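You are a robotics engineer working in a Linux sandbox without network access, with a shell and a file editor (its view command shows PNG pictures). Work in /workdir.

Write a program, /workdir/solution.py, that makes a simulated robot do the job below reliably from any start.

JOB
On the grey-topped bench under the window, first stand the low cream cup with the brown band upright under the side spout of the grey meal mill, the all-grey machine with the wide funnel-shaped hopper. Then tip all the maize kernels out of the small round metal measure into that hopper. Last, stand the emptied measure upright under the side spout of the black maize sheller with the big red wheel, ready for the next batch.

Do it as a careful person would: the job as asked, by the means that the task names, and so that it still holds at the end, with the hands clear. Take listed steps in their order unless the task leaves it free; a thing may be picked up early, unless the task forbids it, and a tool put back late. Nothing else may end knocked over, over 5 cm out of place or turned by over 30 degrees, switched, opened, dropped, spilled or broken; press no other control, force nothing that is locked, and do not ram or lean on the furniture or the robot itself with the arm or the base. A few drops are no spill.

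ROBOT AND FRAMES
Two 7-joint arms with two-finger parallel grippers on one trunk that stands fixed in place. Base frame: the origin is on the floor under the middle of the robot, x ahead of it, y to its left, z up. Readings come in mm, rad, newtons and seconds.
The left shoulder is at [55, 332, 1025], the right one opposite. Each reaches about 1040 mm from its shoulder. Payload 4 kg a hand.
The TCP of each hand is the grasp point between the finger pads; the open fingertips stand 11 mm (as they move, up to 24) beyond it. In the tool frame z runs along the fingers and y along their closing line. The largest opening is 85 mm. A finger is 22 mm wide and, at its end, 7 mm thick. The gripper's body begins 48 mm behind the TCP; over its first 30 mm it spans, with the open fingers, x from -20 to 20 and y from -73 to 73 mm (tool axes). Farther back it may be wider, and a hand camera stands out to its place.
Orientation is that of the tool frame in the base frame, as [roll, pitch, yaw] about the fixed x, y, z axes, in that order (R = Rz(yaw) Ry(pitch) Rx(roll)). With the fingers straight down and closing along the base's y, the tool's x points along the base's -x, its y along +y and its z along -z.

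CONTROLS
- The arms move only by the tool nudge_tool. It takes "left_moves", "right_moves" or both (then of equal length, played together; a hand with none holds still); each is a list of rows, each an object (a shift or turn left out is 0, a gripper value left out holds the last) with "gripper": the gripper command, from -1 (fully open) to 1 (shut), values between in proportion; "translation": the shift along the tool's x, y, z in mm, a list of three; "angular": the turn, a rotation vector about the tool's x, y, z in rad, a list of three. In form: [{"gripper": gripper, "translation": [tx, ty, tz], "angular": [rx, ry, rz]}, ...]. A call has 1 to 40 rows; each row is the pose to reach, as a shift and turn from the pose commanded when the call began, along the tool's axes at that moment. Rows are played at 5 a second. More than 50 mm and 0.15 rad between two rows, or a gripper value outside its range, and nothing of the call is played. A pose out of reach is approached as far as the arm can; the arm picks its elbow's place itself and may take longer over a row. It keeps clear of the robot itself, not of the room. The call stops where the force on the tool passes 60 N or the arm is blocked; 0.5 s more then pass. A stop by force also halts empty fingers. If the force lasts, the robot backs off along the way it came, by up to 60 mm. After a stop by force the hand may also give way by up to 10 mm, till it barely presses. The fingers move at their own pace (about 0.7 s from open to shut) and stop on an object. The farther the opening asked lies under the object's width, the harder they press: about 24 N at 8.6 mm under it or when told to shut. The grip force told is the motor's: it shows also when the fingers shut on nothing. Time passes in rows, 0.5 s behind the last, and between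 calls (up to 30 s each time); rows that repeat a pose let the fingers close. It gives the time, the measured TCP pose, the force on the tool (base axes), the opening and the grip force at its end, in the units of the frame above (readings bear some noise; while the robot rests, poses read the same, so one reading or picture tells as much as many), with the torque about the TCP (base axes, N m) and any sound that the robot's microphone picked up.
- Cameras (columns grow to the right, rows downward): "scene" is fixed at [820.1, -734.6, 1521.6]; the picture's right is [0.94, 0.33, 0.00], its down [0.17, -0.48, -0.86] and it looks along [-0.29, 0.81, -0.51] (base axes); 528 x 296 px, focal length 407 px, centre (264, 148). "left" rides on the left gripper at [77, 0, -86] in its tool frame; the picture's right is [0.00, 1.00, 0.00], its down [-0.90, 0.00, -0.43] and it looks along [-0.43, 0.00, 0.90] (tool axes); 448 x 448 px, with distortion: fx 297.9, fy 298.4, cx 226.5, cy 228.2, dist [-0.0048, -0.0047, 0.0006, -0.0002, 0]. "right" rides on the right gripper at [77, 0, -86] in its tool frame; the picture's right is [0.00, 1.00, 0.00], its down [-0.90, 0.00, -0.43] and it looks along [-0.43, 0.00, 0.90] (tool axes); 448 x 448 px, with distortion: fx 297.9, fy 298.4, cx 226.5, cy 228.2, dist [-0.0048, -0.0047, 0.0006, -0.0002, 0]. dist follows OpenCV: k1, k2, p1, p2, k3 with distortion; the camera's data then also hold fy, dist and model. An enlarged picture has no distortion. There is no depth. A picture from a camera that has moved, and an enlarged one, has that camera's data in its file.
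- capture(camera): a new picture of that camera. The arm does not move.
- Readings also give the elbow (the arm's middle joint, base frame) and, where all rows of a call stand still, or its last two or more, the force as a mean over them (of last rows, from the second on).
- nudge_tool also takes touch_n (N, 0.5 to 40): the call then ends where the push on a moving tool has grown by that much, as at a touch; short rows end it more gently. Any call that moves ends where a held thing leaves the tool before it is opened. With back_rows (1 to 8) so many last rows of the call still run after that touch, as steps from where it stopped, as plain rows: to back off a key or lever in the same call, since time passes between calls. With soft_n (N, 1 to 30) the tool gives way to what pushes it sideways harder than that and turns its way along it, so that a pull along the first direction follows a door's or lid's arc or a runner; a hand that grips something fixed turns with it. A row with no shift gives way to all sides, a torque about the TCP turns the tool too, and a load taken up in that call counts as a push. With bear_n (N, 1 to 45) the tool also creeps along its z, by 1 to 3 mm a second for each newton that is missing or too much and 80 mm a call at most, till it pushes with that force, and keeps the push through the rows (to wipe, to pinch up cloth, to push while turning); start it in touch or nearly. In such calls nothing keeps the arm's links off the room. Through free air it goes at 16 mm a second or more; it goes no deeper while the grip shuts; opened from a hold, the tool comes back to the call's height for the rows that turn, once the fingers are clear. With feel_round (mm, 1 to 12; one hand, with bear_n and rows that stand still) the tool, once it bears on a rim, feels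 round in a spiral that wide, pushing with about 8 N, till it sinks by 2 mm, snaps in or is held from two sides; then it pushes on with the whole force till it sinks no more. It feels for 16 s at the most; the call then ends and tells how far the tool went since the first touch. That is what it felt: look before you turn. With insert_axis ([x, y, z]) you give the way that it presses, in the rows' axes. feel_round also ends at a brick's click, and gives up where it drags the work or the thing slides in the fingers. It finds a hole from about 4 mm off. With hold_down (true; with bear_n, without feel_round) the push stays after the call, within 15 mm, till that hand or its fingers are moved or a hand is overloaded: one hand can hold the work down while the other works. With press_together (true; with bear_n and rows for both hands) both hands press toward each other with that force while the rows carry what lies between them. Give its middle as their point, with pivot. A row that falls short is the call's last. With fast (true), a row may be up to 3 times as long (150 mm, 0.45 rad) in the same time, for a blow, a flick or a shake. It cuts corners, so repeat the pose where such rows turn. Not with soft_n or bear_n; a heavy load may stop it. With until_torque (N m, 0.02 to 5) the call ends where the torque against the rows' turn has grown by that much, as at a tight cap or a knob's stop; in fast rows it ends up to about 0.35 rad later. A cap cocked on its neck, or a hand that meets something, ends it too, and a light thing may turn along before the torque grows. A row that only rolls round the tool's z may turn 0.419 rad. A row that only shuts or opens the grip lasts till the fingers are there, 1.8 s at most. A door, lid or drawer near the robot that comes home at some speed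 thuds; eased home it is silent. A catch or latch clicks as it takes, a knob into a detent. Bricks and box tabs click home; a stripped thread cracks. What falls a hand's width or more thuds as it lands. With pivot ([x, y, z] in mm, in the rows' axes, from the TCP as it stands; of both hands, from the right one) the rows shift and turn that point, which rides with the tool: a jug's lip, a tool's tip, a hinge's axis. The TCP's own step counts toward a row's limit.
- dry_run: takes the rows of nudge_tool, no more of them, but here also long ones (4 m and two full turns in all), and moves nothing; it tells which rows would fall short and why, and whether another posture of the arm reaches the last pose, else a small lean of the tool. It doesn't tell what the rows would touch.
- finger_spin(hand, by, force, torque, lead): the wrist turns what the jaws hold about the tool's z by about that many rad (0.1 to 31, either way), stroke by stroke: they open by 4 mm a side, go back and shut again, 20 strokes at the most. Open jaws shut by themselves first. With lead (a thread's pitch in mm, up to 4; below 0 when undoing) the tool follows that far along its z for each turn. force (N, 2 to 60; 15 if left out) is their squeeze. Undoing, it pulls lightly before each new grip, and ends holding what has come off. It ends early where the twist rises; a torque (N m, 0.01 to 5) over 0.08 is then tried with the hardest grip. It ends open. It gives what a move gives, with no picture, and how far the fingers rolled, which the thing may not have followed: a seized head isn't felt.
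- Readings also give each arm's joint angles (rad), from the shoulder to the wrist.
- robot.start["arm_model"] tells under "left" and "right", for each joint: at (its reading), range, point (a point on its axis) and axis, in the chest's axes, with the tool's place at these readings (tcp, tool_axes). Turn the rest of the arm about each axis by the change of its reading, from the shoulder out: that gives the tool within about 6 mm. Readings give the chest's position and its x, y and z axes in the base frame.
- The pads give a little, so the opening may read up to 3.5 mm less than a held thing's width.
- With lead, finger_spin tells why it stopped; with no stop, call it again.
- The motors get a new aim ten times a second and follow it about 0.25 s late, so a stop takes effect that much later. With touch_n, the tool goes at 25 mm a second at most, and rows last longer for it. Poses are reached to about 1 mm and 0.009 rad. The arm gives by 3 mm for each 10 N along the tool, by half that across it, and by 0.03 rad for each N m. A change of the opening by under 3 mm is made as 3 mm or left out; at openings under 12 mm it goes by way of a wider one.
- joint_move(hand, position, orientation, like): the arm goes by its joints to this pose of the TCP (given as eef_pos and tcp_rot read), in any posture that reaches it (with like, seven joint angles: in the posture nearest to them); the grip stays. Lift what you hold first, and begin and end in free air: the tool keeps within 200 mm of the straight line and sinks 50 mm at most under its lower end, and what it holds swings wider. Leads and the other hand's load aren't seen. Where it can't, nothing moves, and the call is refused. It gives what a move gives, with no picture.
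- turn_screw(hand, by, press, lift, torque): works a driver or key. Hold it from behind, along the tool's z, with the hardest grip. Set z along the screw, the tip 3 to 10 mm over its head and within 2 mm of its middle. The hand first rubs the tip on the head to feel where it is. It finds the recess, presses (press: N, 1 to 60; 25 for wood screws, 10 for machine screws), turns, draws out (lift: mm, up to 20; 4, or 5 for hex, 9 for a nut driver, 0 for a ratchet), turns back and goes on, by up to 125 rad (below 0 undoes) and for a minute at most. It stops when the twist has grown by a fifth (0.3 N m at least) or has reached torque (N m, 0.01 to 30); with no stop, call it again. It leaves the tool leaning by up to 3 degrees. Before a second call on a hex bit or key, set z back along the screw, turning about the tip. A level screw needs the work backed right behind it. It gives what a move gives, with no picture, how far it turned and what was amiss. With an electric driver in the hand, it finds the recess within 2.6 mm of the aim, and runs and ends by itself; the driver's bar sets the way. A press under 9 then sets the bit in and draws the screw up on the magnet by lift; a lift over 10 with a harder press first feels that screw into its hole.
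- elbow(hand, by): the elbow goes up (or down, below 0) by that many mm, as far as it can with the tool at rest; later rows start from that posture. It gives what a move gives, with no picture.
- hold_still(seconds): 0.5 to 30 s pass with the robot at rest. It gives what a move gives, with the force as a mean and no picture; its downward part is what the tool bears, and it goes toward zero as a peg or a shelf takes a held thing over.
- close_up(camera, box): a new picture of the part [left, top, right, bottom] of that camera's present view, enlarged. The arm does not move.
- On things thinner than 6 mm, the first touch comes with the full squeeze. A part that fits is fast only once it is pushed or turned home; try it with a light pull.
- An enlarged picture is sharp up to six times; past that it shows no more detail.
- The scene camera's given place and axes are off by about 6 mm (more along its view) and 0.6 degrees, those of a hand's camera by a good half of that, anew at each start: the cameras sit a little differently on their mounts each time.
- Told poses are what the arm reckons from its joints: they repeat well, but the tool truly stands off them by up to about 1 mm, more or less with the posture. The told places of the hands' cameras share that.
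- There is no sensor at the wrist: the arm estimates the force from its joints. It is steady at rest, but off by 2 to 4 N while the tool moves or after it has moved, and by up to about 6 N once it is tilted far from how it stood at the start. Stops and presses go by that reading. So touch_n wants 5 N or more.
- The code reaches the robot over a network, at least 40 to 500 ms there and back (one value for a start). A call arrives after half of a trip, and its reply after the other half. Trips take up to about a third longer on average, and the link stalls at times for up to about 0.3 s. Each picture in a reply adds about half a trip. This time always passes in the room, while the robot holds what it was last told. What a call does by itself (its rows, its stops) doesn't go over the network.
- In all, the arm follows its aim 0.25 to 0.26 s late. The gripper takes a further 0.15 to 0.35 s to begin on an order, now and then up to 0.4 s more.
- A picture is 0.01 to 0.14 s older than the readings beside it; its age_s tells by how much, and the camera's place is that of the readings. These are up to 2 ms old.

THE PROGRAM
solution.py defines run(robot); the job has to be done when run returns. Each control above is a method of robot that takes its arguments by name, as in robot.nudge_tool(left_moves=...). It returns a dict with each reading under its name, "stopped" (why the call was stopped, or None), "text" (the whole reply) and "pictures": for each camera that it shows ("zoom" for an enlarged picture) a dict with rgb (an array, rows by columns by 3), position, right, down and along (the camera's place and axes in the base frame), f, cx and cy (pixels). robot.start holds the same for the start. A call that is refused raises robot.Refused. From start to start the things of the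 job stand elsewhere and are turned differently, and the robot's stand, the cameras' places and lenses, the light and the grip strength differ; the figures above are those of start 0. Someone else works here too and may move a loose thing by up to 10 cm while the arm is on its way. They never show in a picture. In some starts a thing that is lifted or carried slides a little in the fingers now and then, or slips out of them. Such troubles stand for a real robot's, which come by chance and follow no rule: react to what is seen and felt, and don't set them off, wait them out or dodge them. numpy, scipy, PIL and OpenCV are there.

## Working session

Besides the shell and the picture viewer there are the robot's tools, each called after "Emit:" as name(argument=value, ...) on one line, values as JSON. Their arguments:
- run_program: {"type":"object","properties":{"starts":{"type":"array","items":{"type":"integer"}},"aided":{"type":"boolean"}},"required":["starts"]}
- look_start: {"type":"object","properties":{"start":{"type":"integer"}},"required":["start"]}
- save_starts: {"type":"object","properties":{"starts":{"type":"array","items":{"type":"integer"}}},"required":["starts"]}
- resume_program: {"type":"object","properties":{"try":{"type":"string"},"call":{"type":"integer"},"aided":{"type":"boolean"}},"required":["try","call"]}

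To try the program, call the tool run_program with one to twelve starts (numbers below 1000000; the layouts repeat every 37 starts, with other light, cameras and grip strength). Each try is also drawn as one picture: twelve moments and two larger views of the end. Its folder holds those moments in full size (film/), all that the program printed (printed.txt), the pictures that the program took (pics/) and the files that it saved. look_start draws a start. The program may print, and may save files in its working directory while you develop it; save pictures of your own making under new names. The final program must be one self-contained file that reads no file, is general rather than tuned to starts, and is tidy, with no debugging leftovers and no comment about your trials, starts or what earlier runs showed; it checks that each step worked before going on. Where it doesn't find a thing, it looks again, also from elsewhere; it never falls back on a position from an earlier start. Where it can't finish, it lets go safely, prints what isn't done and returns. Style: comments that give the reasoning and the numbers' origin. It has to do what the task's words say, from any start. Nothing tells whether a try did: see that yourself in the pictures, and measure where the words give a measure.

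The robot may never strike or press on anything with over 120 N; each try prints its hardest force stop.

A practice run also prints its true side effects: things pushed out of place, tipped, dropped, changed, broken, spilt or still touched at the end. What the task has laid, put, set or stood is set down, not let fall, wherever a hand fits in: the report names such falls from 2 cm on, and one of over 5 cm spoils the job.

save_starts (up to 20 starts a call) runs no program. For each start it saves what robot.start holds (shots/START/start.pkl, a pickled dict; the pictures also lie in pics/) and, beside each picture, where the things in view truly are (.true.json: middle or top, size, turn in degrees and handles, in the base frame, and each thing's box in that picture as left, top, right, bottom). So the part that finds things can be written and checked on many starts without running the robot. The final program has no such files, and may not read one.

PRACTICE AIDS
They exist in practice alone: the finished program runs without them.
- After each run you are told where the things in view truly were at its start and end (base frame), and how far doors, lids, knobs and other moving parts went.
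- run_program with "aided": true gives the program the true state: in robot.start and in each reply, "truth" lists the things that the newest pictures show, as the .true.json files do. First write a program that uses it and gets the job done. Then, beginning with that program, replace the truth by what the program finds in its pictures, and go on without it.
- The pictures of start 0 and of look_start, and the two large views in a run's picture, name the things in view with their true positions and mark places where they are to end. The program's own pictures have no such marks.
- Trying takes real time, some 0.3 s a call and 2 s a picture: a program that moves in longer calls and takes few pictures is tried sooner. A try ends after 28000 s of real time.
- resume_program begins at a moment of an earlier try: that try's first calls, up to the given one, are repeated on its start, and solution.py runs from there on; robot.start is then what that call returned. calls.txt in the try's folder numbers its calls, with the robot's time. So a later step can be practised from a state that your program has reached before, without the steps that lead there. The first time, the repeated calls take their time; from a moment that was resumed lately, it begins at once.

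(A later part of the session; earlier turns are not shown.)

Emit:
run_program(starts=[2,3,5,8,13,23,27,29], aided=true)

```text
start 2: the program ran to its end; ended at 160 s after 94 calls; force stops 0; side effects: none; picture: runs/008_start2/film.png
truly, at the start (base frame, mm): cider cup middle [706.0, -3.0, 829.0], turned 141.0 degrees; meal mill cup spot top [650.0, -268.0, 800.0], turned -90.0 degrees; maize measure middle [917.0, -9.0, 835.0], turned -123.0 degrees; meal mill hopper middle [650.0, -150.0, 1029.0], turned -90.0 degrees; sheller cup spot top [650.0, 100.0, 800.0], turned -90.0 degrees; sheller crank middle [588.0, 240.0, 945.0], turned to -0.0 degrees (shut 0.0, open 360.0); sausage filler crank middle [528.0, -450.0, 862.0], turned to 0.0 degrees (shut 0.0, open 360.0); meal mill crank middle [545.0, -150.0, 875.0], turned to 0.0 degrees (shut 0.0, open 360.0)
truly, at the end (base frame, mm): cider cup middle [640.0, -259.0, 829.0], turned 148.0 degrees; meal mill cup spot top [650.0, -268.0, 800.0], turned -90.0 degrees; maize measure middle [655.0, 103.0, 835.0], turned -76.0 degrees; meal mill hopper middle [650.0, -150.0, 1029.0], turned -90.0 degrees; sausage filler crank middle [528.0, -450.0, 862.0], turned to 0.0 degrees (shut 0.0, open 360.0); meal mill crank middle [545.0, -150.0, 875.0], turned to 0.0 degrees (shut 0.0, open 360.0); sheller crank middle [588.0, 240.0, 945.0], turned to -0.0 degrees (shut 0.0, open 360.0)
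truly, parts that move: sheller crank turns from 0 (shut) to 360 (open) degrees: -0 at the start, -0 to -0 on the way, -0 at the end; sausage filler crank turns from 0 (shut) to 360 (open) degrees: 0 at the start, 0 to 0 on the way, 0 at the end; meal mill crank turns from 0 (shut) to 360 (open) degrees: 0 at the start, 0 to 0 on the way, 0 at the end; separator milk cock turns from 0 (shut) to 30 (open) degrees: -0 at the start, -0 to -0 on the way, -0 at the end; separator crank turns from 0 (shut) to 360 (open) degrees: 0 at the start, 0 to 0 on the way, 0 at the end
595  300] w 34.0 f 0.1 F [-0.6, -0.7, 1.0]
measure left lean 56 side -1.0 gap 14 tot 63
  choose 4.9
  route 2 pts, 0.0s, joint 1.0
  posture off [ 0.01 -0.04  0.07 -0.01 -0.07 -0.01  0.06] w 34.0
  posture off [ 0.03 -0.03  0.07 -0.   -0.06 -0.02  0.04] w 34.0
  route 3 pts, 0.0s, joint 2.0
  posture off [ 0.01  0.    0.02 -0.   -0.12 -0.01  0.11] w 34.0
pre_measure t84 c[267 141 835] tilt 0 intool [-36 -37  81] w 34.0 f 0.0 F [-0.3, 1.6, 0.9]
  slide err [0.2 0.2 0.3] drift 0.07 elbow 3.0
at_measure t88 c[267 141 835] tilt 0 intool [-29 -37  25] w 34.0 f 0.0 F [0.0, 0.7, -0.6]
shut_measure t90 c[267 141 835] tilt 1 intool [-29 -37  25] w 8.4 f 32.1 F [0.5, 1.5, -0.3]
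  slide err [ 0.1  0.3 -0.8] drift 0.02 elbow 3.0
lift_measure t92 c[267 140 852] tilt 1 intool [-28 -36  25] w 8.4 f 31.2 F [-1.4, -1.0, -3.3]
pour style [ 0.96  0.7   0.   12.  ] gap 17.490196228027344
  route 3 pts, 0.2s, joint 1.0
prepour t98 c[ -45  -38 1144] tilt 1 intool [-28 -36  25] w 8.4 f 31.8 F [1.3, 1.3, -1.5]
pour4 t105 c[ -47  -43 1145] tilt 71 intool [-27 -37  29] w 7.6 f 32.3 F [0.2, 1.6, -1.8]
pour6 t108 c[ -39  -36 1134] tilt 89 intool [-25 -38  28] w 7.6 f 32.0 F [-1.3, -1.3, 0.0]
pour8 t110 c[ -29  -28 1139] tilt 107 intool [-26 -38  29] w 7.6 f 31.8 F [-3.3, 1.3, -1.9]
pour10 t113 c[ -17  -18 1143] tilt 125 intool [-26 -38  28] w 7.6 f 31.7 F [-3.3, 1.7, -1.2]
postpour t123 c[ -39  -39 1144] tilt 5 intool [-26 -37  31] w 7.6 f 31.8 F [-0.2, 3.3, -1.5]
  route 4 pts, 0.6s, joint 1.3
over_measure t132 c[  4 254 852] tilt 6 intool [-26 -37  30] w 7.6 f 31.9 F [-1.2, -3.7, -0.2]
STOPPED stopped in row 5 (left hand): the force on the tool changed by as much as was asked; the commanded pose now lies on the row's line, as far along as the tool got
  TEXT ["stopped in row 5 (left hand): the force on the tool changed by as much as was asked; the commanded pose now lies on the row's line, as far along as the tool got"]
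  slide err [ 0.3 -0.5  6.8] drift 0.01 elbow 5.0
down_measure t134 c[  4 254 838] tilt 6 intool [-26 -38  30] w 7.6 f 32.2 F [-2.0, 0.6, 0.7]
  slide err [ 0.5 -0.4  0.8] drift 0.0 elbow 1.0
off_measure t137 c[  5 253 835] tilt 0 intool [-34 -37  86] w 34.4 f 0.1 F [0.7, 0.9, 0.7]
  route 7 pts, 0.6s, joint 3.6
scene_after t154 c[  5 253 835] tilt 0 intool [-282 -232  295] w 34.4 f 0.0 F [-0.8, -0.6, 1.2]
  route 2 pts, 0.0s, joint 1.0
  posture off [ 0.02 -0.05  0.08 -0.   -0.08 -0.01  0.07] w 34.4
  posture off [ 0.03 -0.03  0.08 -0.   -0.06 -0.02  0.05] w 34.4

start 3: the program crashed; ended at 113 s after 67 calls; force stops 0; side effects: maize measure tipped; maize measure is still touched; picture: runs/008_start3/film.png
truly, at the start (base frame, mm): cider cup middle [874.0, -539.0, 829.0], turned -9.0 degrees; meal mill cup spot top [482.0, -437.0, 800.0], turned -135.0 degrees; maize measure middle [806.0, -273.0, 835.0], turned 101.0 degrees; meal mill hopper middle [566.0, -354.0, 1029.0], turned -135.0 degrees; sheller cup spot top [742.0, -177.0, 800.0], turned -135.0 degrees; meal mill crank middle [491.0, -279.0, 875.0], turned to 0.0 degrees (shut 0.0, open 360.0); sausage filler crank middle [267.0, -479.0, 862.0], turned to 0.0 degrees (shut 0.0, open 360.0)
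truly, at the end (base frame, mm): cider cup middle [479.0, -424.0, 829.0], turned 98.0 degrees; maize measure middle [556.0, -378.0, 1144.0], turned -91.0 degrees; meal mill hopper middle [566.0, -354.0, 1029.0], turned -135.0 degrees; sheller cup spot top [742.0, -177.0, 800.0], turned -135.0 degrees; meal mill crank middle [491.0, -279.0, 875.0], turned to 0.0 degrees (shut 0.0, open 360.0); sheller crank middle [797.0, -34.0, 945.0], turned to -0.0 degrees (shut 0.0, open 360.0)
truly, parts that move: meal mill crank turns from 0 (shut) to 360 (open) degrees: 0 at the start, 0 to 0 on the way, 0 at the end; sausage filler crank turns from 0 (shut) to 360 (open) degrees: 0 at the start, 0 to 0 on the way, 0 at the end; sheller crank turns from 0 (shut) to 360 (open) degrees: -0 at the start, -0 to -0 on the way, -0 at the end
835] tilt 0 intool [-33 -37  21] w 33.6 f 0.0 F [1.7, 0.1, 0.6]
shut_measure t82 c[112 227 835] tilt 0 intool [-33 -37  22] w 8.0 f 35.6 F [2.1, -0.3, 1.6]
  slide err [-0.1  0.9 -0.7] drift 0.03 elbow 3.0
lift_measure t84 c[115 229 849] tilt 4 intool [-34 -34  23] w 8.0 f 35.6 F [1.2, 0.7, -0.5]
pour style [ 0.96  1.4  -0.5  12.  ] gap 20.84185028076172
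  route 2 pts, 0.2s, joint 0.8
  posture off [-0.05 -0.02 -0.12  0.01  0.08 -0.04 -0.03] w 7.6
prepour t88 c[  60   -8 1140] tilt 5 intool [-35 -34  24] w 7.6 f 35.7 F [1.6, 1.7, 0.6]
  posture off [-0.1  -0.03 -0.18  0.    0.09 -0.04 -0.05] w 7.6
  posture off [-0.18 -0.01 -0.21  0.01  0.04 -0.02 -0.03] w 7.6
  posture off [-0.19  0.02 -0.17  0.   -0.05  0.01  0.03] w 7.6
  posture off [-0.13  0.02 -0.11 -0.   -0.06 -0.    0.05] w 7.1
pour4 t97 c[  48  -48 1146] tilt 76 intool [-35 -35  24] w 7.1 f 35.9 F [-0.8, -1.5, -2.2]
pour6 t103 c[  34  -45 1137] tilt 94 intool [-34 -36  25] w 7.1 f 36.2 F [-0.4, -1.3, -2.0]
  posture off [-0.03 -0.03 -0.06  0.    0.02  0.04 -0.01] w 6.0
pour8 t106 c[  20  -37 1140] tilt 108 intool [-32 -38  25] w 6.0 f 34.7 F [-0.7, -0.9, -1.7]
  posture off [-2.01  1.39 -1.31  0.   -0.76 -0.83  0.29] w 6.0
  posture off [-2.15  1.63 -1.4   0.   -0.84 -0.85  0.29] w 6.0
pour10 t113 c[  10  -24 1144] tilt 126 intool [-32 -38  25] w 6.0 f 35.0 F [-1.7, 0.2, -1.6]
Traceback (most recent call last):
  File "solution.py", line 764, in run
    j = Job(robot); j.move(CUP); j.move(MEASURE); j.survey('left' if j.data[-1]['hand'] == 'left' else 'right')
                                 ~~~~~~^^^^^^^^^
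  File "solution.py", line 756, in move
    for q in steps[[8, 6, 4, 2, 0]]: s.jm(h, q)
                                     ~~~~^^^^^^
  File "solution.py", line 702, in jm
    s.note(s.robot.joint_move(hand=h, position=p.tolist(), orientation=Rotation.from_matrix(R).as_euler('xyz').tolist(), like=q.tolist()))
           ~~~~~~~~~~~~~~~~~~^^^^^^^^^^^^^^^^^^^^^^^^^^^^^^^^^^^^^^^^^^^^^^^^^^^^^^^^^^^^^^^^^^^^^^^^^^^^^^^^^^^^^^^^^^^^^^^^^^^^^^^^^^^^
Refused: it found no way there; nothing moved

start 5: the program ran to its end; ended at 161 s after 95 calls; force stops 0; side effects: none; picture: runs/008_start5/film.png
truly, at the start (base frame, mm): cider cup middle [976.0, 135.0, 829.0], turned 169.0 degrees; meal mill cup spot top [750.0, -168.0, 800.0], turned -90.0 degrees; maize measure middle [807.0, 168.0, 835.0], turned 94.0 degrees; meal mill hopper middle [750.0, -50.0, 1029.0], turned -90.0 degrees; sheller cup spot top [750.0, 200.0, 800.0], turned -90.0 degrees; sheller crank middle [688.0, 340.0, 945.0], turned to -0.0 degrees (shut 0.0, open 360.0); sausage filler crank middle [628.0, -350.0, 862.0], turned to 0.0 degrees (shut 0.0, open 360.0)
truly, at the end (base frame, mm): cider cup middle [740.0, -162.0, 829.0], turned 163.0 degrees; meal mill cup spot top [750.0, -168.0, 800.0], turned -90.0 degrees; maize measure middle [758.0, 207.0, 835.0], turned 77.0 degrees; meal mill hopper middle [750.0, -50.0, 1029.0], turned -90.0 degrees; sheller cup spot top [750.0, 200.0, 800.0], turned -90.0 degrees; sheller crank middle [688.0, 340.0, 945.0], turned to -0.0 degrees (shut 0.0, open 360.0); meal mill crank middle [645.0, -50.0, 875.0], turned to 0.0 degrees (shut 0.0, open 360.0)
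truly, parts that move: sheller crank turns from 0 (shut) to 360 (open) degrees: -0 at the start, -0 to -0 on the way, -0 at the end; sausage filler crank turns from 0 (shut) to 360 (open) degrees: 0 at the start, 0 to 0 on the way, 0 at the end; meal mill crank turns from 0 (shut) to 360 (open) degrees: 0 at the start, 0 to 0 on the way, 0 at the end
.1s, joint 1.5
pre_measure t84 c[ 57 218 835] tilt 0 intool [-48 -37  86] w 34.0 f 0.0 F [-1.3, -2.6, -1.0]
  slide err [ 0.5 -0.2  1.6] drift 0.01 elbow 1.0
at_measure t89 c[ 57 218 835] tilt 0 intool [-36 -37  12] w 34.0 f 0.0 F [-0.3, -1.6, 0.3]
shut_measure t90 c[ 57 216 835] tilt 1 intool [-37 -35  13] w 11.1 f 38.7 F [-1.5, -0.9, 2.8]
  slide err [ 1.5 -0.4 -2.6] drift 0.01 elbow 3.0
lift_measure t92 c[ 66 223 847] tilt 3 intool [-34 -39  21] w 7.6 f 38.9 F [-1.3, -1.9, -4.8]
pour style [ 1.31  1.4   0.   12.  ] gap 17.931636810302734
  route 5 pts, 0.6s, joint 2.0
prepour t103 c[  -1  -56 1141] tilt 3 intool [-36 -39  22] w 7.6 f 38.4 F [0.6, -1.4, -4.8]
pour4 t109 c[  -2  -67 1142] tilt 72 intool [-34 -39  22] w 7.6 f 39.0 F [-1.4, -2.3, -2.7]
pour6 t111 c[   0  -57 1133] tilt 91 intool [-33 -39  22] w 7.6 f 39.2 F [0.6, -1.5, -4.1]
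pour8 t114 c[   2  -44 1139] tilt 109 intool [-34 -39  23] w 7.6 f 39.0 F [1.1, -1.1, -1.5]
pour10 t116 c[   4  -28 1144] tilt 127 intool [-34 -39  22] w 7.6 f 38.6 F [0.9, -1.1, -2.8]
  posture off [-0.01 -0.02 -0.05  0.    0.07  0.   -0.04] w 7.6
  posture off [-0.01 -0.02 -0.04  0.01  0.06 -0.01 -0.04] w 7.6
postpour t125 c[  -1  -55 1142] tilt 4 intool [-33 -39  22] w 7.6 f 38.8 F [0.0, -1.9, -2.3]
  route 5 pts, 0.3s, joint 1.5
over_measure t135 c[  9 255 850] tilt 4 intool [-35 -39  22] w 7.6 f 38.7 F [0.8, -1.3, -2.0]
STOPPED stopped in row 5 (right hand): the force on the tool changed by as much as was asked; the commanded pose now lies on the row's line, as far along as the tool got
  TEXT ["stopped in row 5 (right hand): the force on the tool changed by as much as was asked; the commanded pose now lies on the row's line, as far along as the tool got"]
  slide err [ 0.8 -0.4  8.3] drift 0.02 elbow 8.0
down_measure t137 c[  9 256 838] tilt 4 intool [-33 -40  22] w 7.6 f 38.7 F [-0.1, -2.4, -0.6]
  slide err [-0.4 -0.4  0.3] drift 0.01 elbow 2.0
off_measure t141 c[  8 257 835] tilt 0 intool [-44 -41  97] w 34.3 f 0.1 F [-1.1, -0.1, -1.2]
  route 4 pts, 0.0s, joint 2.6
  posture off [-0.01 -0.01 -0.03  0.    0.18 -0.01 -0.17] w 34.3
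  posture off [-0.08 -0.01 -0.11 -0.    0.06 -0.   -0.05] w 34.3
scene_after t152 c[  8 257 835] tilt 0 intool [-383  541  297] w 34.3 f 0.2 F [-0.2, -2.5, -1.6]
  route 3 pts, 0.0s, joint 1.8
  posture off [-0.08  0.01 -0.07  0.   -0.01 -0.    0.01] w 34.3
  posture off [-0.04 -0.03 -0.09 -0.    0.06 -0.02 -0.03] w 34.3
  posture off [-0.02 -0.03 -0.08 -0.01  0.06 -0.03 -0.03] w 34.3

start 8: the program ran to its end; ended at 167 s after 96 calls; force stops 0; side effects: cider cup was let fall 3 cm into its place; picture: runs/008_start8/film.png
truly, at the start (base frame, mm): cider cup middle [794.0, 240.0, 829.0], turned 144.0 degrees; meal mill cup spot top [700.0, -118.0, 800.0], turned -90.0 degrees; maize measure middle [955.0, 186.0, 835.0], turned 69.0 degrees; meal mill hopper middle [700.0, 0.0, 1029.0], turned -90.0 degrees; sheller cup spot top [700.0, 250.0, 800.0], turned -90.0 degrees; sheller crank middle [638.0, 390.0, 945.0], turned to -0.0 degrees (shut 0.0, open 360.0); sausage filler crank middle [578.0, -300.0, 862.0], turned to 0.0 degrees (shut 0.0, open 360.0)
truly, at the end (base frame, mm): cider cup middle [825.0, 224.0, 829.0], turned 131.0 degrees; meal mill cup spot top [700.0, -118.0, 800.0], turned -90.0 degrees; maize measure middle [702.0, 249.0, 835.0], turned 125.0 degrees; meal mill hopper middle [700.0, 0.0, 1029.0], turned -90.0 degrees; sheller cup spot top [700.0, 250.0, 800.0], turned -90.0 degrees; sausage filler crank middle [578.0, -300.0, 862.0], turned to 0.0 degrees (shut 0.0, open 360.0); sheller crank middle [638.0, 390.0, 945.0], turned to -0.0 degrees (shut 0.0, open 360.0); meal mill crank middle [595.0, 0.0, 875.0], turned to 0.0 degrees (shut 0.0, open 360.0)
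truly, parts that move: sheller crank turns from 0 (shut) to 360 (open) degrees: -0 at the start, -0 to -0 on the way, -0 at the end; sausage filler crank turns from 0 (shut) to 360 (open) degrees: 0 at the start, 0 to 0 on the way, 0 at the end; meal mill crank turns from 0 (shut) to 360 (open) degrees: 0 at the start, 0 to 0 on the way, 0 at the end
 1.3
  posture off [-0.01 -0.04 -0.07  0.    0.06 -0.01 -0.06] w 34.0
  route 3 pts, 0.2s, joint 1.7
  posture off [-0.01 -0.03 -0.05  0.01  0.06 -0.04 -0.03] w 34.0
  posture off [-0.02 -0.01 -0.05 -0.01  0.06 -0.01 -0.04] w 34.0
pre_measure t85 c[255 186 835] tilt 0 intool [-30  36  78] w 34.0 f 0.1 F [0.2, 0.8, 0.5]
  slide err [ 0.3  0.6 -0.1] drift 0.01 elbow 3.0
at_measure t89 c[255 186 835] tilt 0 intool [-24  38  28] w 34.0 f 0.1 F [-0.6, -0.2, 1.2]
shut_measure t91 c[259 185 835] tilt 0 intool [-21  38  31] w 8.1 f 29.4 F [-0.5, -0.3, 1.0]
  slide err [-0.1  0.8 -0.6] drift 0.0 elbow 1.0
lift_measure t92 c[261 184 850] tilt 2 intool [-21  39  35] w 8.1 f 13.7 F [-0.4, 0.8, -0.2]
pour style [-0.96  4.19 -0.   12.  ] gap 19.70882797241211
  route 3 pts, 0.2s, joint 1.1
prepour t99 c[  30   47 1138] tilt 2 intool [-26  38  36] w 6.9 f 29.5 F [0.8, -0.2, 0.8]
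pour4 t106 c[  38   61 1143] tilt 72 intool [-28  37  36] w 6.4 f 29.2 F [-0.3, 0.7, 0.2]
pour6 t110 c[  33   53 1134] tilt 90 intool [-28  39  37] w 6.4 f 28.8 F [-1.2, 0.8, 0.0]
pour8 t112 c[  26   41 1142] tilt 108 intool [-28  39  37] w 6.4 f 28.2 F [0.1, 0.4, 0.4]
pour10 t115 c[  17   27 1147] tilt 126 intool [-27  40  36] w 6.4 f 28.7 F [-0.5, 0.7, 2.1]
  posture off [-0.02 -0.   -0.07 -0.    0.06 -0.01 -0.02] w 4.8
  posture off [-0.02  0.   -0.08 -0.01  0.07 -0.01 -0.02] w 4.8
postpour t125 c[  27   51 1138] tilt 4 intool [-29  40  32] w 4.8 f 26.6 F [-0.5, -0.1, -0.8]
  route 6 pts, 0.5s, joint 3.1
over_measure t140 c[  4 248 845] tilt 4 intool [-29  41  34] w 4.8 f 27.0 F [-2.7, 1.2, 1.3]
STOPPED stopped in row 5 (left hand): the force on the tool changed by as much as was asked; the commanded pose now lies on the row's line, as far along as the tool got
  TEXT ["stopped in row 5 (left hand): the force on the tool changed by as much as was asked; the commanded pose now lies on the row's line, as far along as the tool got"]
  slide err [-0.8 -0.4 13. ] drift 0.02 elbow 10.0
down_measure t142 c[  3 248 838] tilt 4 intool [-28  41  34] w 4.8 f 27.5 F [-2.0, 0.2, 2.5]
  slide err [ 0.3  0.4 -0.6] drift 0.01 elbow 0.0
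off_measure t146 c[  2 249 835] tilt 0 intool [-30  39  77] w 34.0 f 0.0 F [-1.3, 1.1, 1.9]
  route 6 pts, 0.2s, joint 2.8
  posture off [-0.13  0.   -0.13 -0.   -0.   -0.01  0.  ] w 34.0
scene_after t160 c[  2 249 835] tilt 0 intool [-329  -86  294] w 34.0 f 0.1 F [-0.1, -0.3, 2.9]
  route 2 pts, 0.0s, joint 1.3
  posture off [-0.   -0.05 -0.06 -0.    0.06 -0.01 -0.06] w 34.0

start 13: the program ran to its end; ended at 171 s after 92 calls; force stops 0; side effects: none; picture: runs/008_start13/film.png
truly, at the start (base frame, mm): cider cup middle [441.0, 702.0, 829.0], turned 132.0 degrees; meal mill cup spot top [578.0, 412.0, 800.0], turned -45.0 degrees; maize measure middle [669.0, 815.0, 835.0], turned -169.0 degrees; meal mill hopper middle [495.0, 495.0, 1029.0], turned -45.0 degrees; sheller cup spot top [318.0, 672.0, 800.0], turned -45.0 degrees; sheller crank middle [175.0, 727.0, 945.0], turned to -0.0 degrees (shut 0.0, open 360.0); meal mill crank middle [420.0, 420.0, 875.0], turned to 0.0 degrees (shut 0.0, open 360.0)
truly, at the end (base frame, mm): cider cup middle [592.0, 434.0, 829.0], turned 52.0 degrees; maize measure middle [412.0, 771.0, 835.0], turned -87.0 degrees; meal mill hopper middle [495.0, 495.0, 1029.0], turned -45.0 degrees; sheller cup spot top [318.0, 672.0, 800.0], turned -45.0 degrees; sheller crank middle [175.0, 727.0, 945.0], turned to -0.0 degrees (shut 0.0, open 360.0); meal mill crank middle [420.0, 420.0, 875.0], turned to 0.0 degrees (shut 0.0, open 360.0)
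truly, parts that move: sheller crank turns from 0 (shut) to 360 (open) degrees: -0 at the start, -0 to -0 on the way, -0 at the end; meal mill crank turns from 0 (shut) to 360 (open) degrees: 0 at the start, 0 to 0 on the way, 0 at the end; sausage filler crank turns from 0 (shut) to 360 (open) degrees: 0 at the start, 0 to 0 on the way, 0 at the end
34.0 f 0.0 F [1.3, -1.4, -1.3]
measure left lean 56 side -1.0 gap 13 tot 55
  choose 3.3
  route 2 pts, 0.0s, joint 0.8
  route 3 pts, 0.0s, joint 1.9
  posture off [ 0.05 -0.01  0.07 -0.   -0.02 -0.02  0.02] w 34.0
pre_measure t87 c[349 103 835] tilt 0 intool [-36 -37  80] w 34.0 f 0.0 F [0.7, -0.6, -2.7]
  slide err [-0.2 -0.3  0.5] drift 0.01 elbow 2.0
at_measure t92 c[349 103 835] tilt 0 intool [-28 -37  25] w 34.0 f 0.0 F [0.1, -1.6, -2.7]
shut_measure t94 c[349 103 835] tilt 0 intool [-28 -38  25] w 8.8 f 42.8 F [0.2, -1.9, -2.8]
  slide err [-0.1 -0.5  0. ] drift 0.01 elbow 1.0
lift_measure t96 c[349 103 852] tilt 0 intool [-29 -37  26] w 8.8 f 43.0 F [-0.1, -1.3, -5.3]
pour style [ 0.61  1.75  0.   12.  ] gap 20.84185028076172
  route 4 pts, 0.3s, joint 1.7
  posture off [ 0.04 -0.02  0.07  0.01 -0.02 -0.03  0.01] w 8.8
prepour t107 c[ -33  -47 1144] tilt 0 intool [-28 -38  26] w 8.8 f 43.1 F [0.6, 0.8, -3.3]
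  posture off [ 0.06 -0.03  0.1   0.   -0.04 -0.03  0.03] w 8.8
  posture off [ 0.02 -0.03  0.06  0.   -0.05  0.    0.04] w 8.8
pour4 t116 c[ -37  -52 1146] tilt 73 intool [-28 -38  26] w 8.8 f 42.9 F [1.4, -2.2, -2.8]
  posture off [ 0.01 -0.03  0.06  0.01 -0.07  0.01  0.05] w 8.8
pour6 t120 c[ -31  -44 1135] tilt 92 intool [-28 -38  27] w 8.8 f 42.1 F [2.0, -0.6, -2.3]
pour8 t123 c[ -23  -33 1141] tilt 110 intool [-28 -38  27] w 8.8 f 43.1 F [1.5, -1.9, -1.5]
pour10 t126 c[ -14  -20 1144] tilt 128 intool [-28 -38  26] w 8.8 f 43.0 F [2.6, -1.5, -0.5]
  posture off [ 0.02 -0.03  0.06 -0.01 -0.05  0.02  0.04] w 8.8
  posture off [ 0.03 -0.03  0.08 -0.   -0.06  0.01  0.05] w 8.5
postpour t139 c[ -30  -46 1144] tilt 4 intool [-27 -38  29] w 8.5 f 42.4 F [0.1, 0.8, -2.9]
  route 4 pts, 0.3s, joint 1.5
STOPPED stopped (left hand): the held thing left the tool; the commanded pose is now the measured one
  TEXT ['heard: thud', 'stopped (left hand): the held thing left the tool; the commanded pose is now the measured one']
over_measure t150 c[136 254 835] tilt 0 intool [-85  77 -27] w 0.0 f 34.7 F [-0.3, 3.2, -0.5]
  slide err [ 0.1 -0.3 -0.9] drift 0.01 elbow 1.0
down_measure t153 c[136 254 835] tilt 0 intool [-67  77 -40] w 0.0 f 34.6 F [-1.0, 2.2, 0.5]
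  slide err [ 0.4 -0.4  0. ] drift 0.01 elbow 2.0
off_measure t157 c[136 254 835] tilt 0 intool [-78  77  19] w 34.0 f 0.0 F [-1.4, 2.7, -1.8]
  route 3 pts, 0.2s, joint 1.3
scene_after t165 c[136 254 835] tilt 0 intool [-247  114  296] w 34.0 f 0.1 F [0.4, 0.6, -2.0]
  route 2 pts, 0.0s, joint 0.8

start 23: the program ran to its end; ended at 168 s after 96 calls; force stops 0; side effects: none; picture: runs/008_start23/film.png
truly, at the start (base frame, mm): cider cup middle [1006.0, -58.0, 829.0], turned 70.0 degrees; meal mill cup spot top [700.0, -318.0, 800.0], turned -90.0 degrees; maize measure middle [828.0, 2.0, 835.0], turned -99.0 degrees; meal mill hopper middle [700.0, -200.0, 1029.0], turned -90.0 degrees; sheller cup spot top [700.0, 50.0, 800.0], turned -90.0 degrees; sheller crank middle [638.0, 190.0, 945.0], turned to -0.0 degrees (shut 0.0, open 360.0); meal mill crank middle [595.0, -200.0, 875.0], turned to 0.0 degrees (shut 0.0, open 360.0); sausage filler crank middle [578.0, -500.0, 862.0], turned to 0.0 degrees (shut 0.0, open 360.0)
truly, at the end (base frame, mm): cider cup middle [717.0, -311.0, 829.0], turned 40.0 degrees; meal mill cup spot top [700.0, -318.0, 800.0], turned -90.0 degrees; maize measure middle [708.0, 63.0, 835.0], turned -83.0 degrees; meal mill hopper middle [700.0, -200.0, 1029.0], turned -90.0 degrees; sheller cup spot top [700.0, 50.0, 800.0], turned -90.0 degrees; sheller crank middle [638.0, 190.0, 945.0], turned to -0.0 degrees (shut 0.0, open 360.0); meal mill crank middle [595.0, -200.0, 875.0], turned to 0.0 degrees (shut 0.0, open 360.0)
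truly, parts that move: sheller crank turns from 0 (shut) to 360 (open) degrees: -0 at the start, -0 to -0 on the way, -0 at the end; meal mill crank turns from 0 (shut) to 360 (open) degrees: 0 at the start, 0 to 0 on the way, 0 at the end; sausage filler crank turns from 0 (shut) to 360 (open) degrees: 0 at the start, 0 to 0 on the way, 0 at the end

shut_measure t100 c[127 201 835] tilt 0 intool [-38 -33  12] w 11.6 f 29.6 F [-2.2, 2.5, 2.2]
  slide err [-0.1 -1.3 -4.1] drift 0.01 elbow 4.0
lift_measure t102 c[139 202 845] tilt 5 intool [-34 -37  23] w 8.0 f 29.5 F [-0.9, 1.5, -2.5]
pour style [ 1.31  1.4   0.   12.  ] gap 17.931636810302734
  route 3 pts, 0.3s, joint 1.0
  posture off [-0.01 -0.   -0.01 -0.   -0.11  0.    0.11] w 7.6
  posture off [-0.01 -0.   -0.01  0.   -0.08  0.    0.08] w 7.6
  posture off [-0.06 -0.   -0.07 -0.   -0.01  0.01  0.01] w 7.6
prepour t108 c[   0  -57 1141] tilt 5 intool [-36 -37  24] w 7.6 f 29.4 F [-0.2, 0.8, -3.0]
  posture off [ 0.06  0.    0.07  0.   -0.07 -0.01  0.07] w 7.6
pour4 t115 c[  -2  -68 1142] tilt 72 intool [-35 -39  23] w 7.6 f 29.5 F [-1.2, 1.4, -3.9]
pour6 t117 c[   1  -58 1131] tilt 88 intool [-34 -41  25] w 6.8 f 29.8 F [-0.2, 1.8, -4.7]
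pour8 t120 c[   4  -46 1138] tilt 106 intool [-34 -40  25] w 6.8 f 29.0 F [-0.5, 2.1, -3.8]
pour10 t122 c[   6  -32 1143] tilt 124 intool [-34 -41  25] w 6.8 f 29.6 F [-0.9, 2.7, -3.1]
  posture off [-0.07 -0.   -0.08 -0.01 -0.04  0.02  0.05] w 4.8
postpour t131 c[   2  -53 1139] tilt 8 intool [-35 -42  26] w 4.8 f 26.9 F [-0.2, 1.0, -2.6]
  route 4 pts, 0.4s, joint 1.4
  posture off [-0.05 -0.01 -0.07 -0.   -0.02  0.01  0.05] w 4.8
  posture off [-0.04 -0.01 -0.06 -0.   -0.01  0.01  0.05] w 4.8
  posture off [-0.05 -0.02 -0.07 -0.   -0.01  0.02  0.06] w 4.8
over_measure t140 c[  7 261 846] tilt 8 intool [-37 -42  26] w 4.8 f 26.7 F [-0.5, 0.5, -0.7]
STOPPED stopped in row 5 (right hand): the force on the tool changed by as much as was asked; the commanded pose now lies on the row's line, as far along as the tool got
  TEXT ["stopped in row 5 (right hand): the force on the tool changed by as much as was asked; the commanded pose now lies on the row's line, as far along as the tool got"]
  slide err [ 0.6 -1.9 12.4] drift 0.02 elbow 10.0
down_measure t142 c[  7 260 841] tilt 10 intool [-34 -43  24] w 4.8 f 26.5 F [0.3, 0.5, -1.1]
  slide err [-0.6  0.2  0.6] drift 0.02 elbow 3.0
off_measure t146 c[  8 263 835] tilt 0 intool [-43 -43 100] w 34.0 f 0.1 F [0.4, 0.3, 0.2]
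  route 5 pts, 0.2s, joint 3.0
  posture off [-0.06  0.01 -0.05 -0.   -0.02 -0.01  0.01] w 34.0
scene_after t160 c[  8 263 835] tilt 0 intool [-332  399  297] w 34.0 f 0.1 F [0.3, 0.2, -0.1]
  route 3 pts, 0.0s, joint 1.6
  posture off [-0.04 -0.02 -0.07 -0.    0.04 -0.01 -0.03] w 34.0
  posture off [-0.04 -0.04 -0.09 -0.    0.07 -0.03 -0.05] w 34.0

start 27: the program ran to its end; ended at 148 s after 94 calls; force stops 0; side effects: none; picture: runs/008_start27/film.png
truly, at the start (base frame, mm): cider cup middle [468.0, -837.0, 829.0], turned -3.0 degrees; meal mill cup spot top [82.0, -700.0, 800.0], turned 180.0 degrees; maize measure middle [256.0, -889.0, 835.0], turned 65.0 degrees; meal mill hopper middle [200.0, -700.0, 1029.0], turned 180.0 degrees; sheller cup spot top [450.0, -700.0, 800.0], turned 180.0 degrees; meal mill crank middle [200.0, -595.0, 875.0], turned to 0.0 degrees (shut 0.0, open 360.0); sausage filler crank middle [-100.0, -578.0, 862.0], turned to 0.0 degrees (shut 0.0, open 360.0)
truly, at the end (base frame, mm): cider cup middle [97.0, -688.0, 829.0], turned 36.0 degrees; meal mill cup spot top [82.0, -700.0, 800.0], turned 180.0 degrees; maize measure middle [462.0, -694.0, 835.0], turned 77.0 degrees; meal mill hopper middle [200.0, -700.0, 1029.0], turned 180.0 degrees; sheller cup spot top [450.0, -700.0, 800.0], turned 180.0 degrees; sheller crank middle [590.0, -638.0, 945.0], turned to -0.0 degrees (shut 0.0, open 360.0); meal mill crank middle [200.0, -595.0, 875.0], turned to 0.0 degrees (shut 0.0, open 360.0)
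truly, parts that move: meal mill crank turns from 0 (shut) to 360 (open) degrees: 0 at the start, 0 to 0 on the way, 0 at the end; sausage filler crank turns from 0 (shut) to 360 (open) degrees: 0 at the start, 0 to 0 on the way, 0 at the end; sheller crank turns from 0 (shut) to 360 (open) degrees: -0 at the start, -0 to -0 on the way, -0 at the end
_measure t86 c[192  56 835] tilt 1 intool [-38 -34  12] w 12.9 f 23.1 F [-2.9, -1.9, 4.2]
  slide err [-1.2  0.1 -2.9] drift 0.01 elbow 4.0
lift_measure t87 c[189  64 845] tilt 4 intool [-36 -37  22] w 8.4 f 22.7 F [-2.4, -1.5, -2.5]
pour style [ 0.61  0.7   0.   12.  ] gap 20.84185028076172
  route 2 pts, 0.2s, joint 0.7
prepour t91 c[  37  -36 1140] tilt 4 intool [-36 -37  22] w 8.4 f 22.8 F [-1.2, -1.5, -1.0]
  posture off [ 0.07  0.01  0.06  0.    0.01 -0.   -0.02] w 8.4
pour4 t97 c[  46  -46 1138] tilt 70 intool [-35 -38  22] w 8.4 f 22.7 F [-1.1, -0.7, 0.9]
  posture off [ 0.08  0.01  0.06  0.    0.04 -0.01 -0.03] w 8.4
pour6 t100 c[  40  -40 1129] tilt 89 intool [-34 -38  22] w 8.4 f 23.2 F [-2.9, -1.1, -0.3]
  posture off [ 0.02  0.02 -0.01 -0.    0.08  0.01 -0.07] w 8.4
pour8 t102 c[  32  -31 1136] tilt 107 intool [-34 -37  21] w 8.4 f 23.4 F [-2.2, -1.7, -1.2]
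  posture off [ 0.02  0.02 -0.01  0.    0.08  0.   -0.08] w 8.4
  posture off [ 0.01  0.02 -0.02  0.    0.09  0.   -0.09] w 8.4
pour10 t105 c[  23  -20 1140] tilt 125 intool [-34 -37  22] w 8.4 f 22.4 F [-2.2, -2.0, 0.9]
  posture off [ 0.02  0.03 -0.01 -0.01  0.08  0.01 -0.07] w 8.4
  posture off [ 0.11  0.01  0.08 -0.    0.03 -0.   -0.02] w 8.4
postpour t114 c[  36  -36 1141] tilt 5 intool [-35 -38  22] w 8.0 f 23.0 F [-2.1, -2.4, -0.6]
  route 5 pts, 0.2s, joint 1.0
over_measure t122 c[ -7 261 848] tilt 7 intool [-35 -38  25] w 7.7 f 22.6 F [-2.9, -1.8, 0.0]
STOPPED stopped in row 5 (right hand): the force on the tool changed by as much as was asked; the commanded pose now lies on the row's line, as far along as the tool got
  TEXT ["stopped in row 5 (right hand): the force on the tool changed by as much as was asked; the commanded pose now lies on the row's line, as far along as the tool got"]
  slide err [ 0.  -0.6 11.3] drift 0.02 elbow 9.0
down_measure t124 c[ -6 260 839] tilt 7 intool [-35 -39  24] w 7.7 f 22.8 F [-2.1, -1.2, -0.1]
  slide err [-0.9  0.5  0.2] drift 0.0 elbow 1.0
off_measure t127 c[ -6 262 835] tilt 0 intool [-43 -36 100] w 34.3 f 0.1 F [-2.0, -1.8, -0.3]
  route 6 pts, 0.2s, joint 3.9
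  posture off [ 0.02 -0.01  0.07 -0.   -0.04  0.01  0.03] w 34.3
  posture off [ 0.03 -0.01  0.07  0.   -0.04  0.    0.03] w 34.3
  posture off [ 0.04 -0.01  0.07  0.   -0.03 -0.    0.02] w 34.3
  posture off [ 0.12 -0.01  0.14  0.01 -0.02 -0.    0.02] w 34.3
scene_after t143 c[ -6 262 835] tilt 0 intool [-297  -39  295] w 34.3 f 0.1 F [-3.1, -1.0, 0.5]
  route 2 pts, 0.0s, joint 0.8

start 29: the program crashed; ended at 33 s after 17 calls; force stops 0; side effects: feed cup is still touched; picture: runs/008_start29/film.png
truly, at the start (base frame, mm): cider cup middle [994.0, 27.0, 829.0], turned -2.0 degrees; meal mill cup spot top [700.0, -218.0, 800.0], turned -90.0 degrees; maize measure middle [811.0, 66.0, 835.0], turned 104.0 degrees; meal mill hopper middle [700.0, -100.0, 1029.0], turned -90.0 degrees; sheller cup spot top [700.0, 150.0, 800.0], turned -90.0 degrees; sheller crank middle [638.0, 290.0, 945.0], turned to -0.0 degrees (shut 0.0, open 360.0); sausage filler crank middle [578.0, -400.0, 862.0], turned to 0.0 degrees (shut 0.0, open 360.0); meal mill crank middle [595.0, -100.0, 875.0], turned to 0.0 degrees (shut 0.0, open 360.0)
truly, at the end (base frame, mm): cider cup middle [994.0, 29.0, 849.0], turned -2.0 degrees; meal mill cup spot top [700.0, -218.0, 800.0], turned -90.0 degrees; maize measure middle [811.0, 66.0, 835.0], turned 104.0 degrees; meal mill hopper middle [700.0, -100.0, 1029.0], turned -90.0 degrees; maize cob middle [1007.0, 250.0, 817.0], turned -90.0 degrees; maize cob middle [1007.0, 300.0, 817.0], turned -90.0 degrees; sausage filler crank middle [578.0, -400.0, 862.0], turned to 0.0 degrees (shut 0.0, open 360.0); maize cob middle [1007.0, 350.0, 817.0], turned -90.0 degrees; meal mill crank middle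 [595.0, -100.0, 875.0], turned to 0.0 degrees (shut 0.0, open 360.0); sheller crank middle [638.0, 290.0, 945.0], turned to -0.0 degrees (shut 0.0, open 360.0)
truly, parts that move: sheller crank turns from 0 (shut) to 360 (open) degrees: -0 at the start, -0 to -0 on the way, -0 at the end; sausage filler crank turns from 0 (shut) to 360 (open) degrees: 0 at the start, 0 to 0 on the way, 0 at the end; meal mill crank turns from 0 (shut) to 360 (open) degrees: 0 at the start, 0 to 0 on the way, 0 at the end
cup left lean 49 side -1.0 gap 6 tot 0
  choose 10.8
  route 2 pts, 0.0s, joint 1.0
  posture off [ 0.04 -0.05  0.1  -0.   -0.07 -0.01  0.07] w 34.4
  posture off [ 0.04 -0.02  0.08 -0.   -0.05 -0.02  0.04] w 34.4
  route 5 pts, 0.0s, joint 2.9
pre_cup t27 c[294 127 829] tilt 0 intool [-23 -43  91] w 34.4 f 0.1 F [2.3, 0.7, 1.2]
  slide err [ 0.3 -0.1 -0.1] drift 0.02 elbow 0.0
at_cup t30 c[294 127 829] tilt 0 intool [-17 -44  40] w 34.4 f 0.0 F [1.5, 1.1, 2.3]
shut_cup t31 c[295 129 830] tilt 1 intool [-16 -46  40] w 8.4 f 35.8 F [0.1, 1.1, 1.1]
  slide err [0.6 0.2 6.3] drift 0.01 elbow 4.0
lift_cup t32 c[295 128 853] tilt 1 intool [-17 -45  41] w 8.4 f 35.4 F [1.0, 1.6, 0.4]
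Traceback (most recent call last):
  File "solution.py", line 764, in run
    j = Job(robot); j.move(CUP); j.move(MEASURE); j.survey('left' if j.data[-1]['hand'] == 'left' else 'right')
                    ~~~~~~^^^^^
  File "solution.py", line 759, in move
    p, R = ch.pose(q); s.travel(h, laden, ch.solve(q, p + LIFT * UP, R)[0][0]); s.snap(h, 'over_' + v.name, h, v)
                       ~~~~~~~~^^^^^^^^^^^^^^^^^^^^^^^^^^^^^^^^^^^^^^^^^^^^^^^
  File "solution.py", line 706, in travel
    print(f'  route {len(way)} pts, {time.time() - t:.1f}s, joint {np.abs(np.diff([s.q(h)] + way, axis=0)).max(1).sum():.1f}')
                     ~~~^^^^^
TypeError: object of type 'NoneType' has no len()
```

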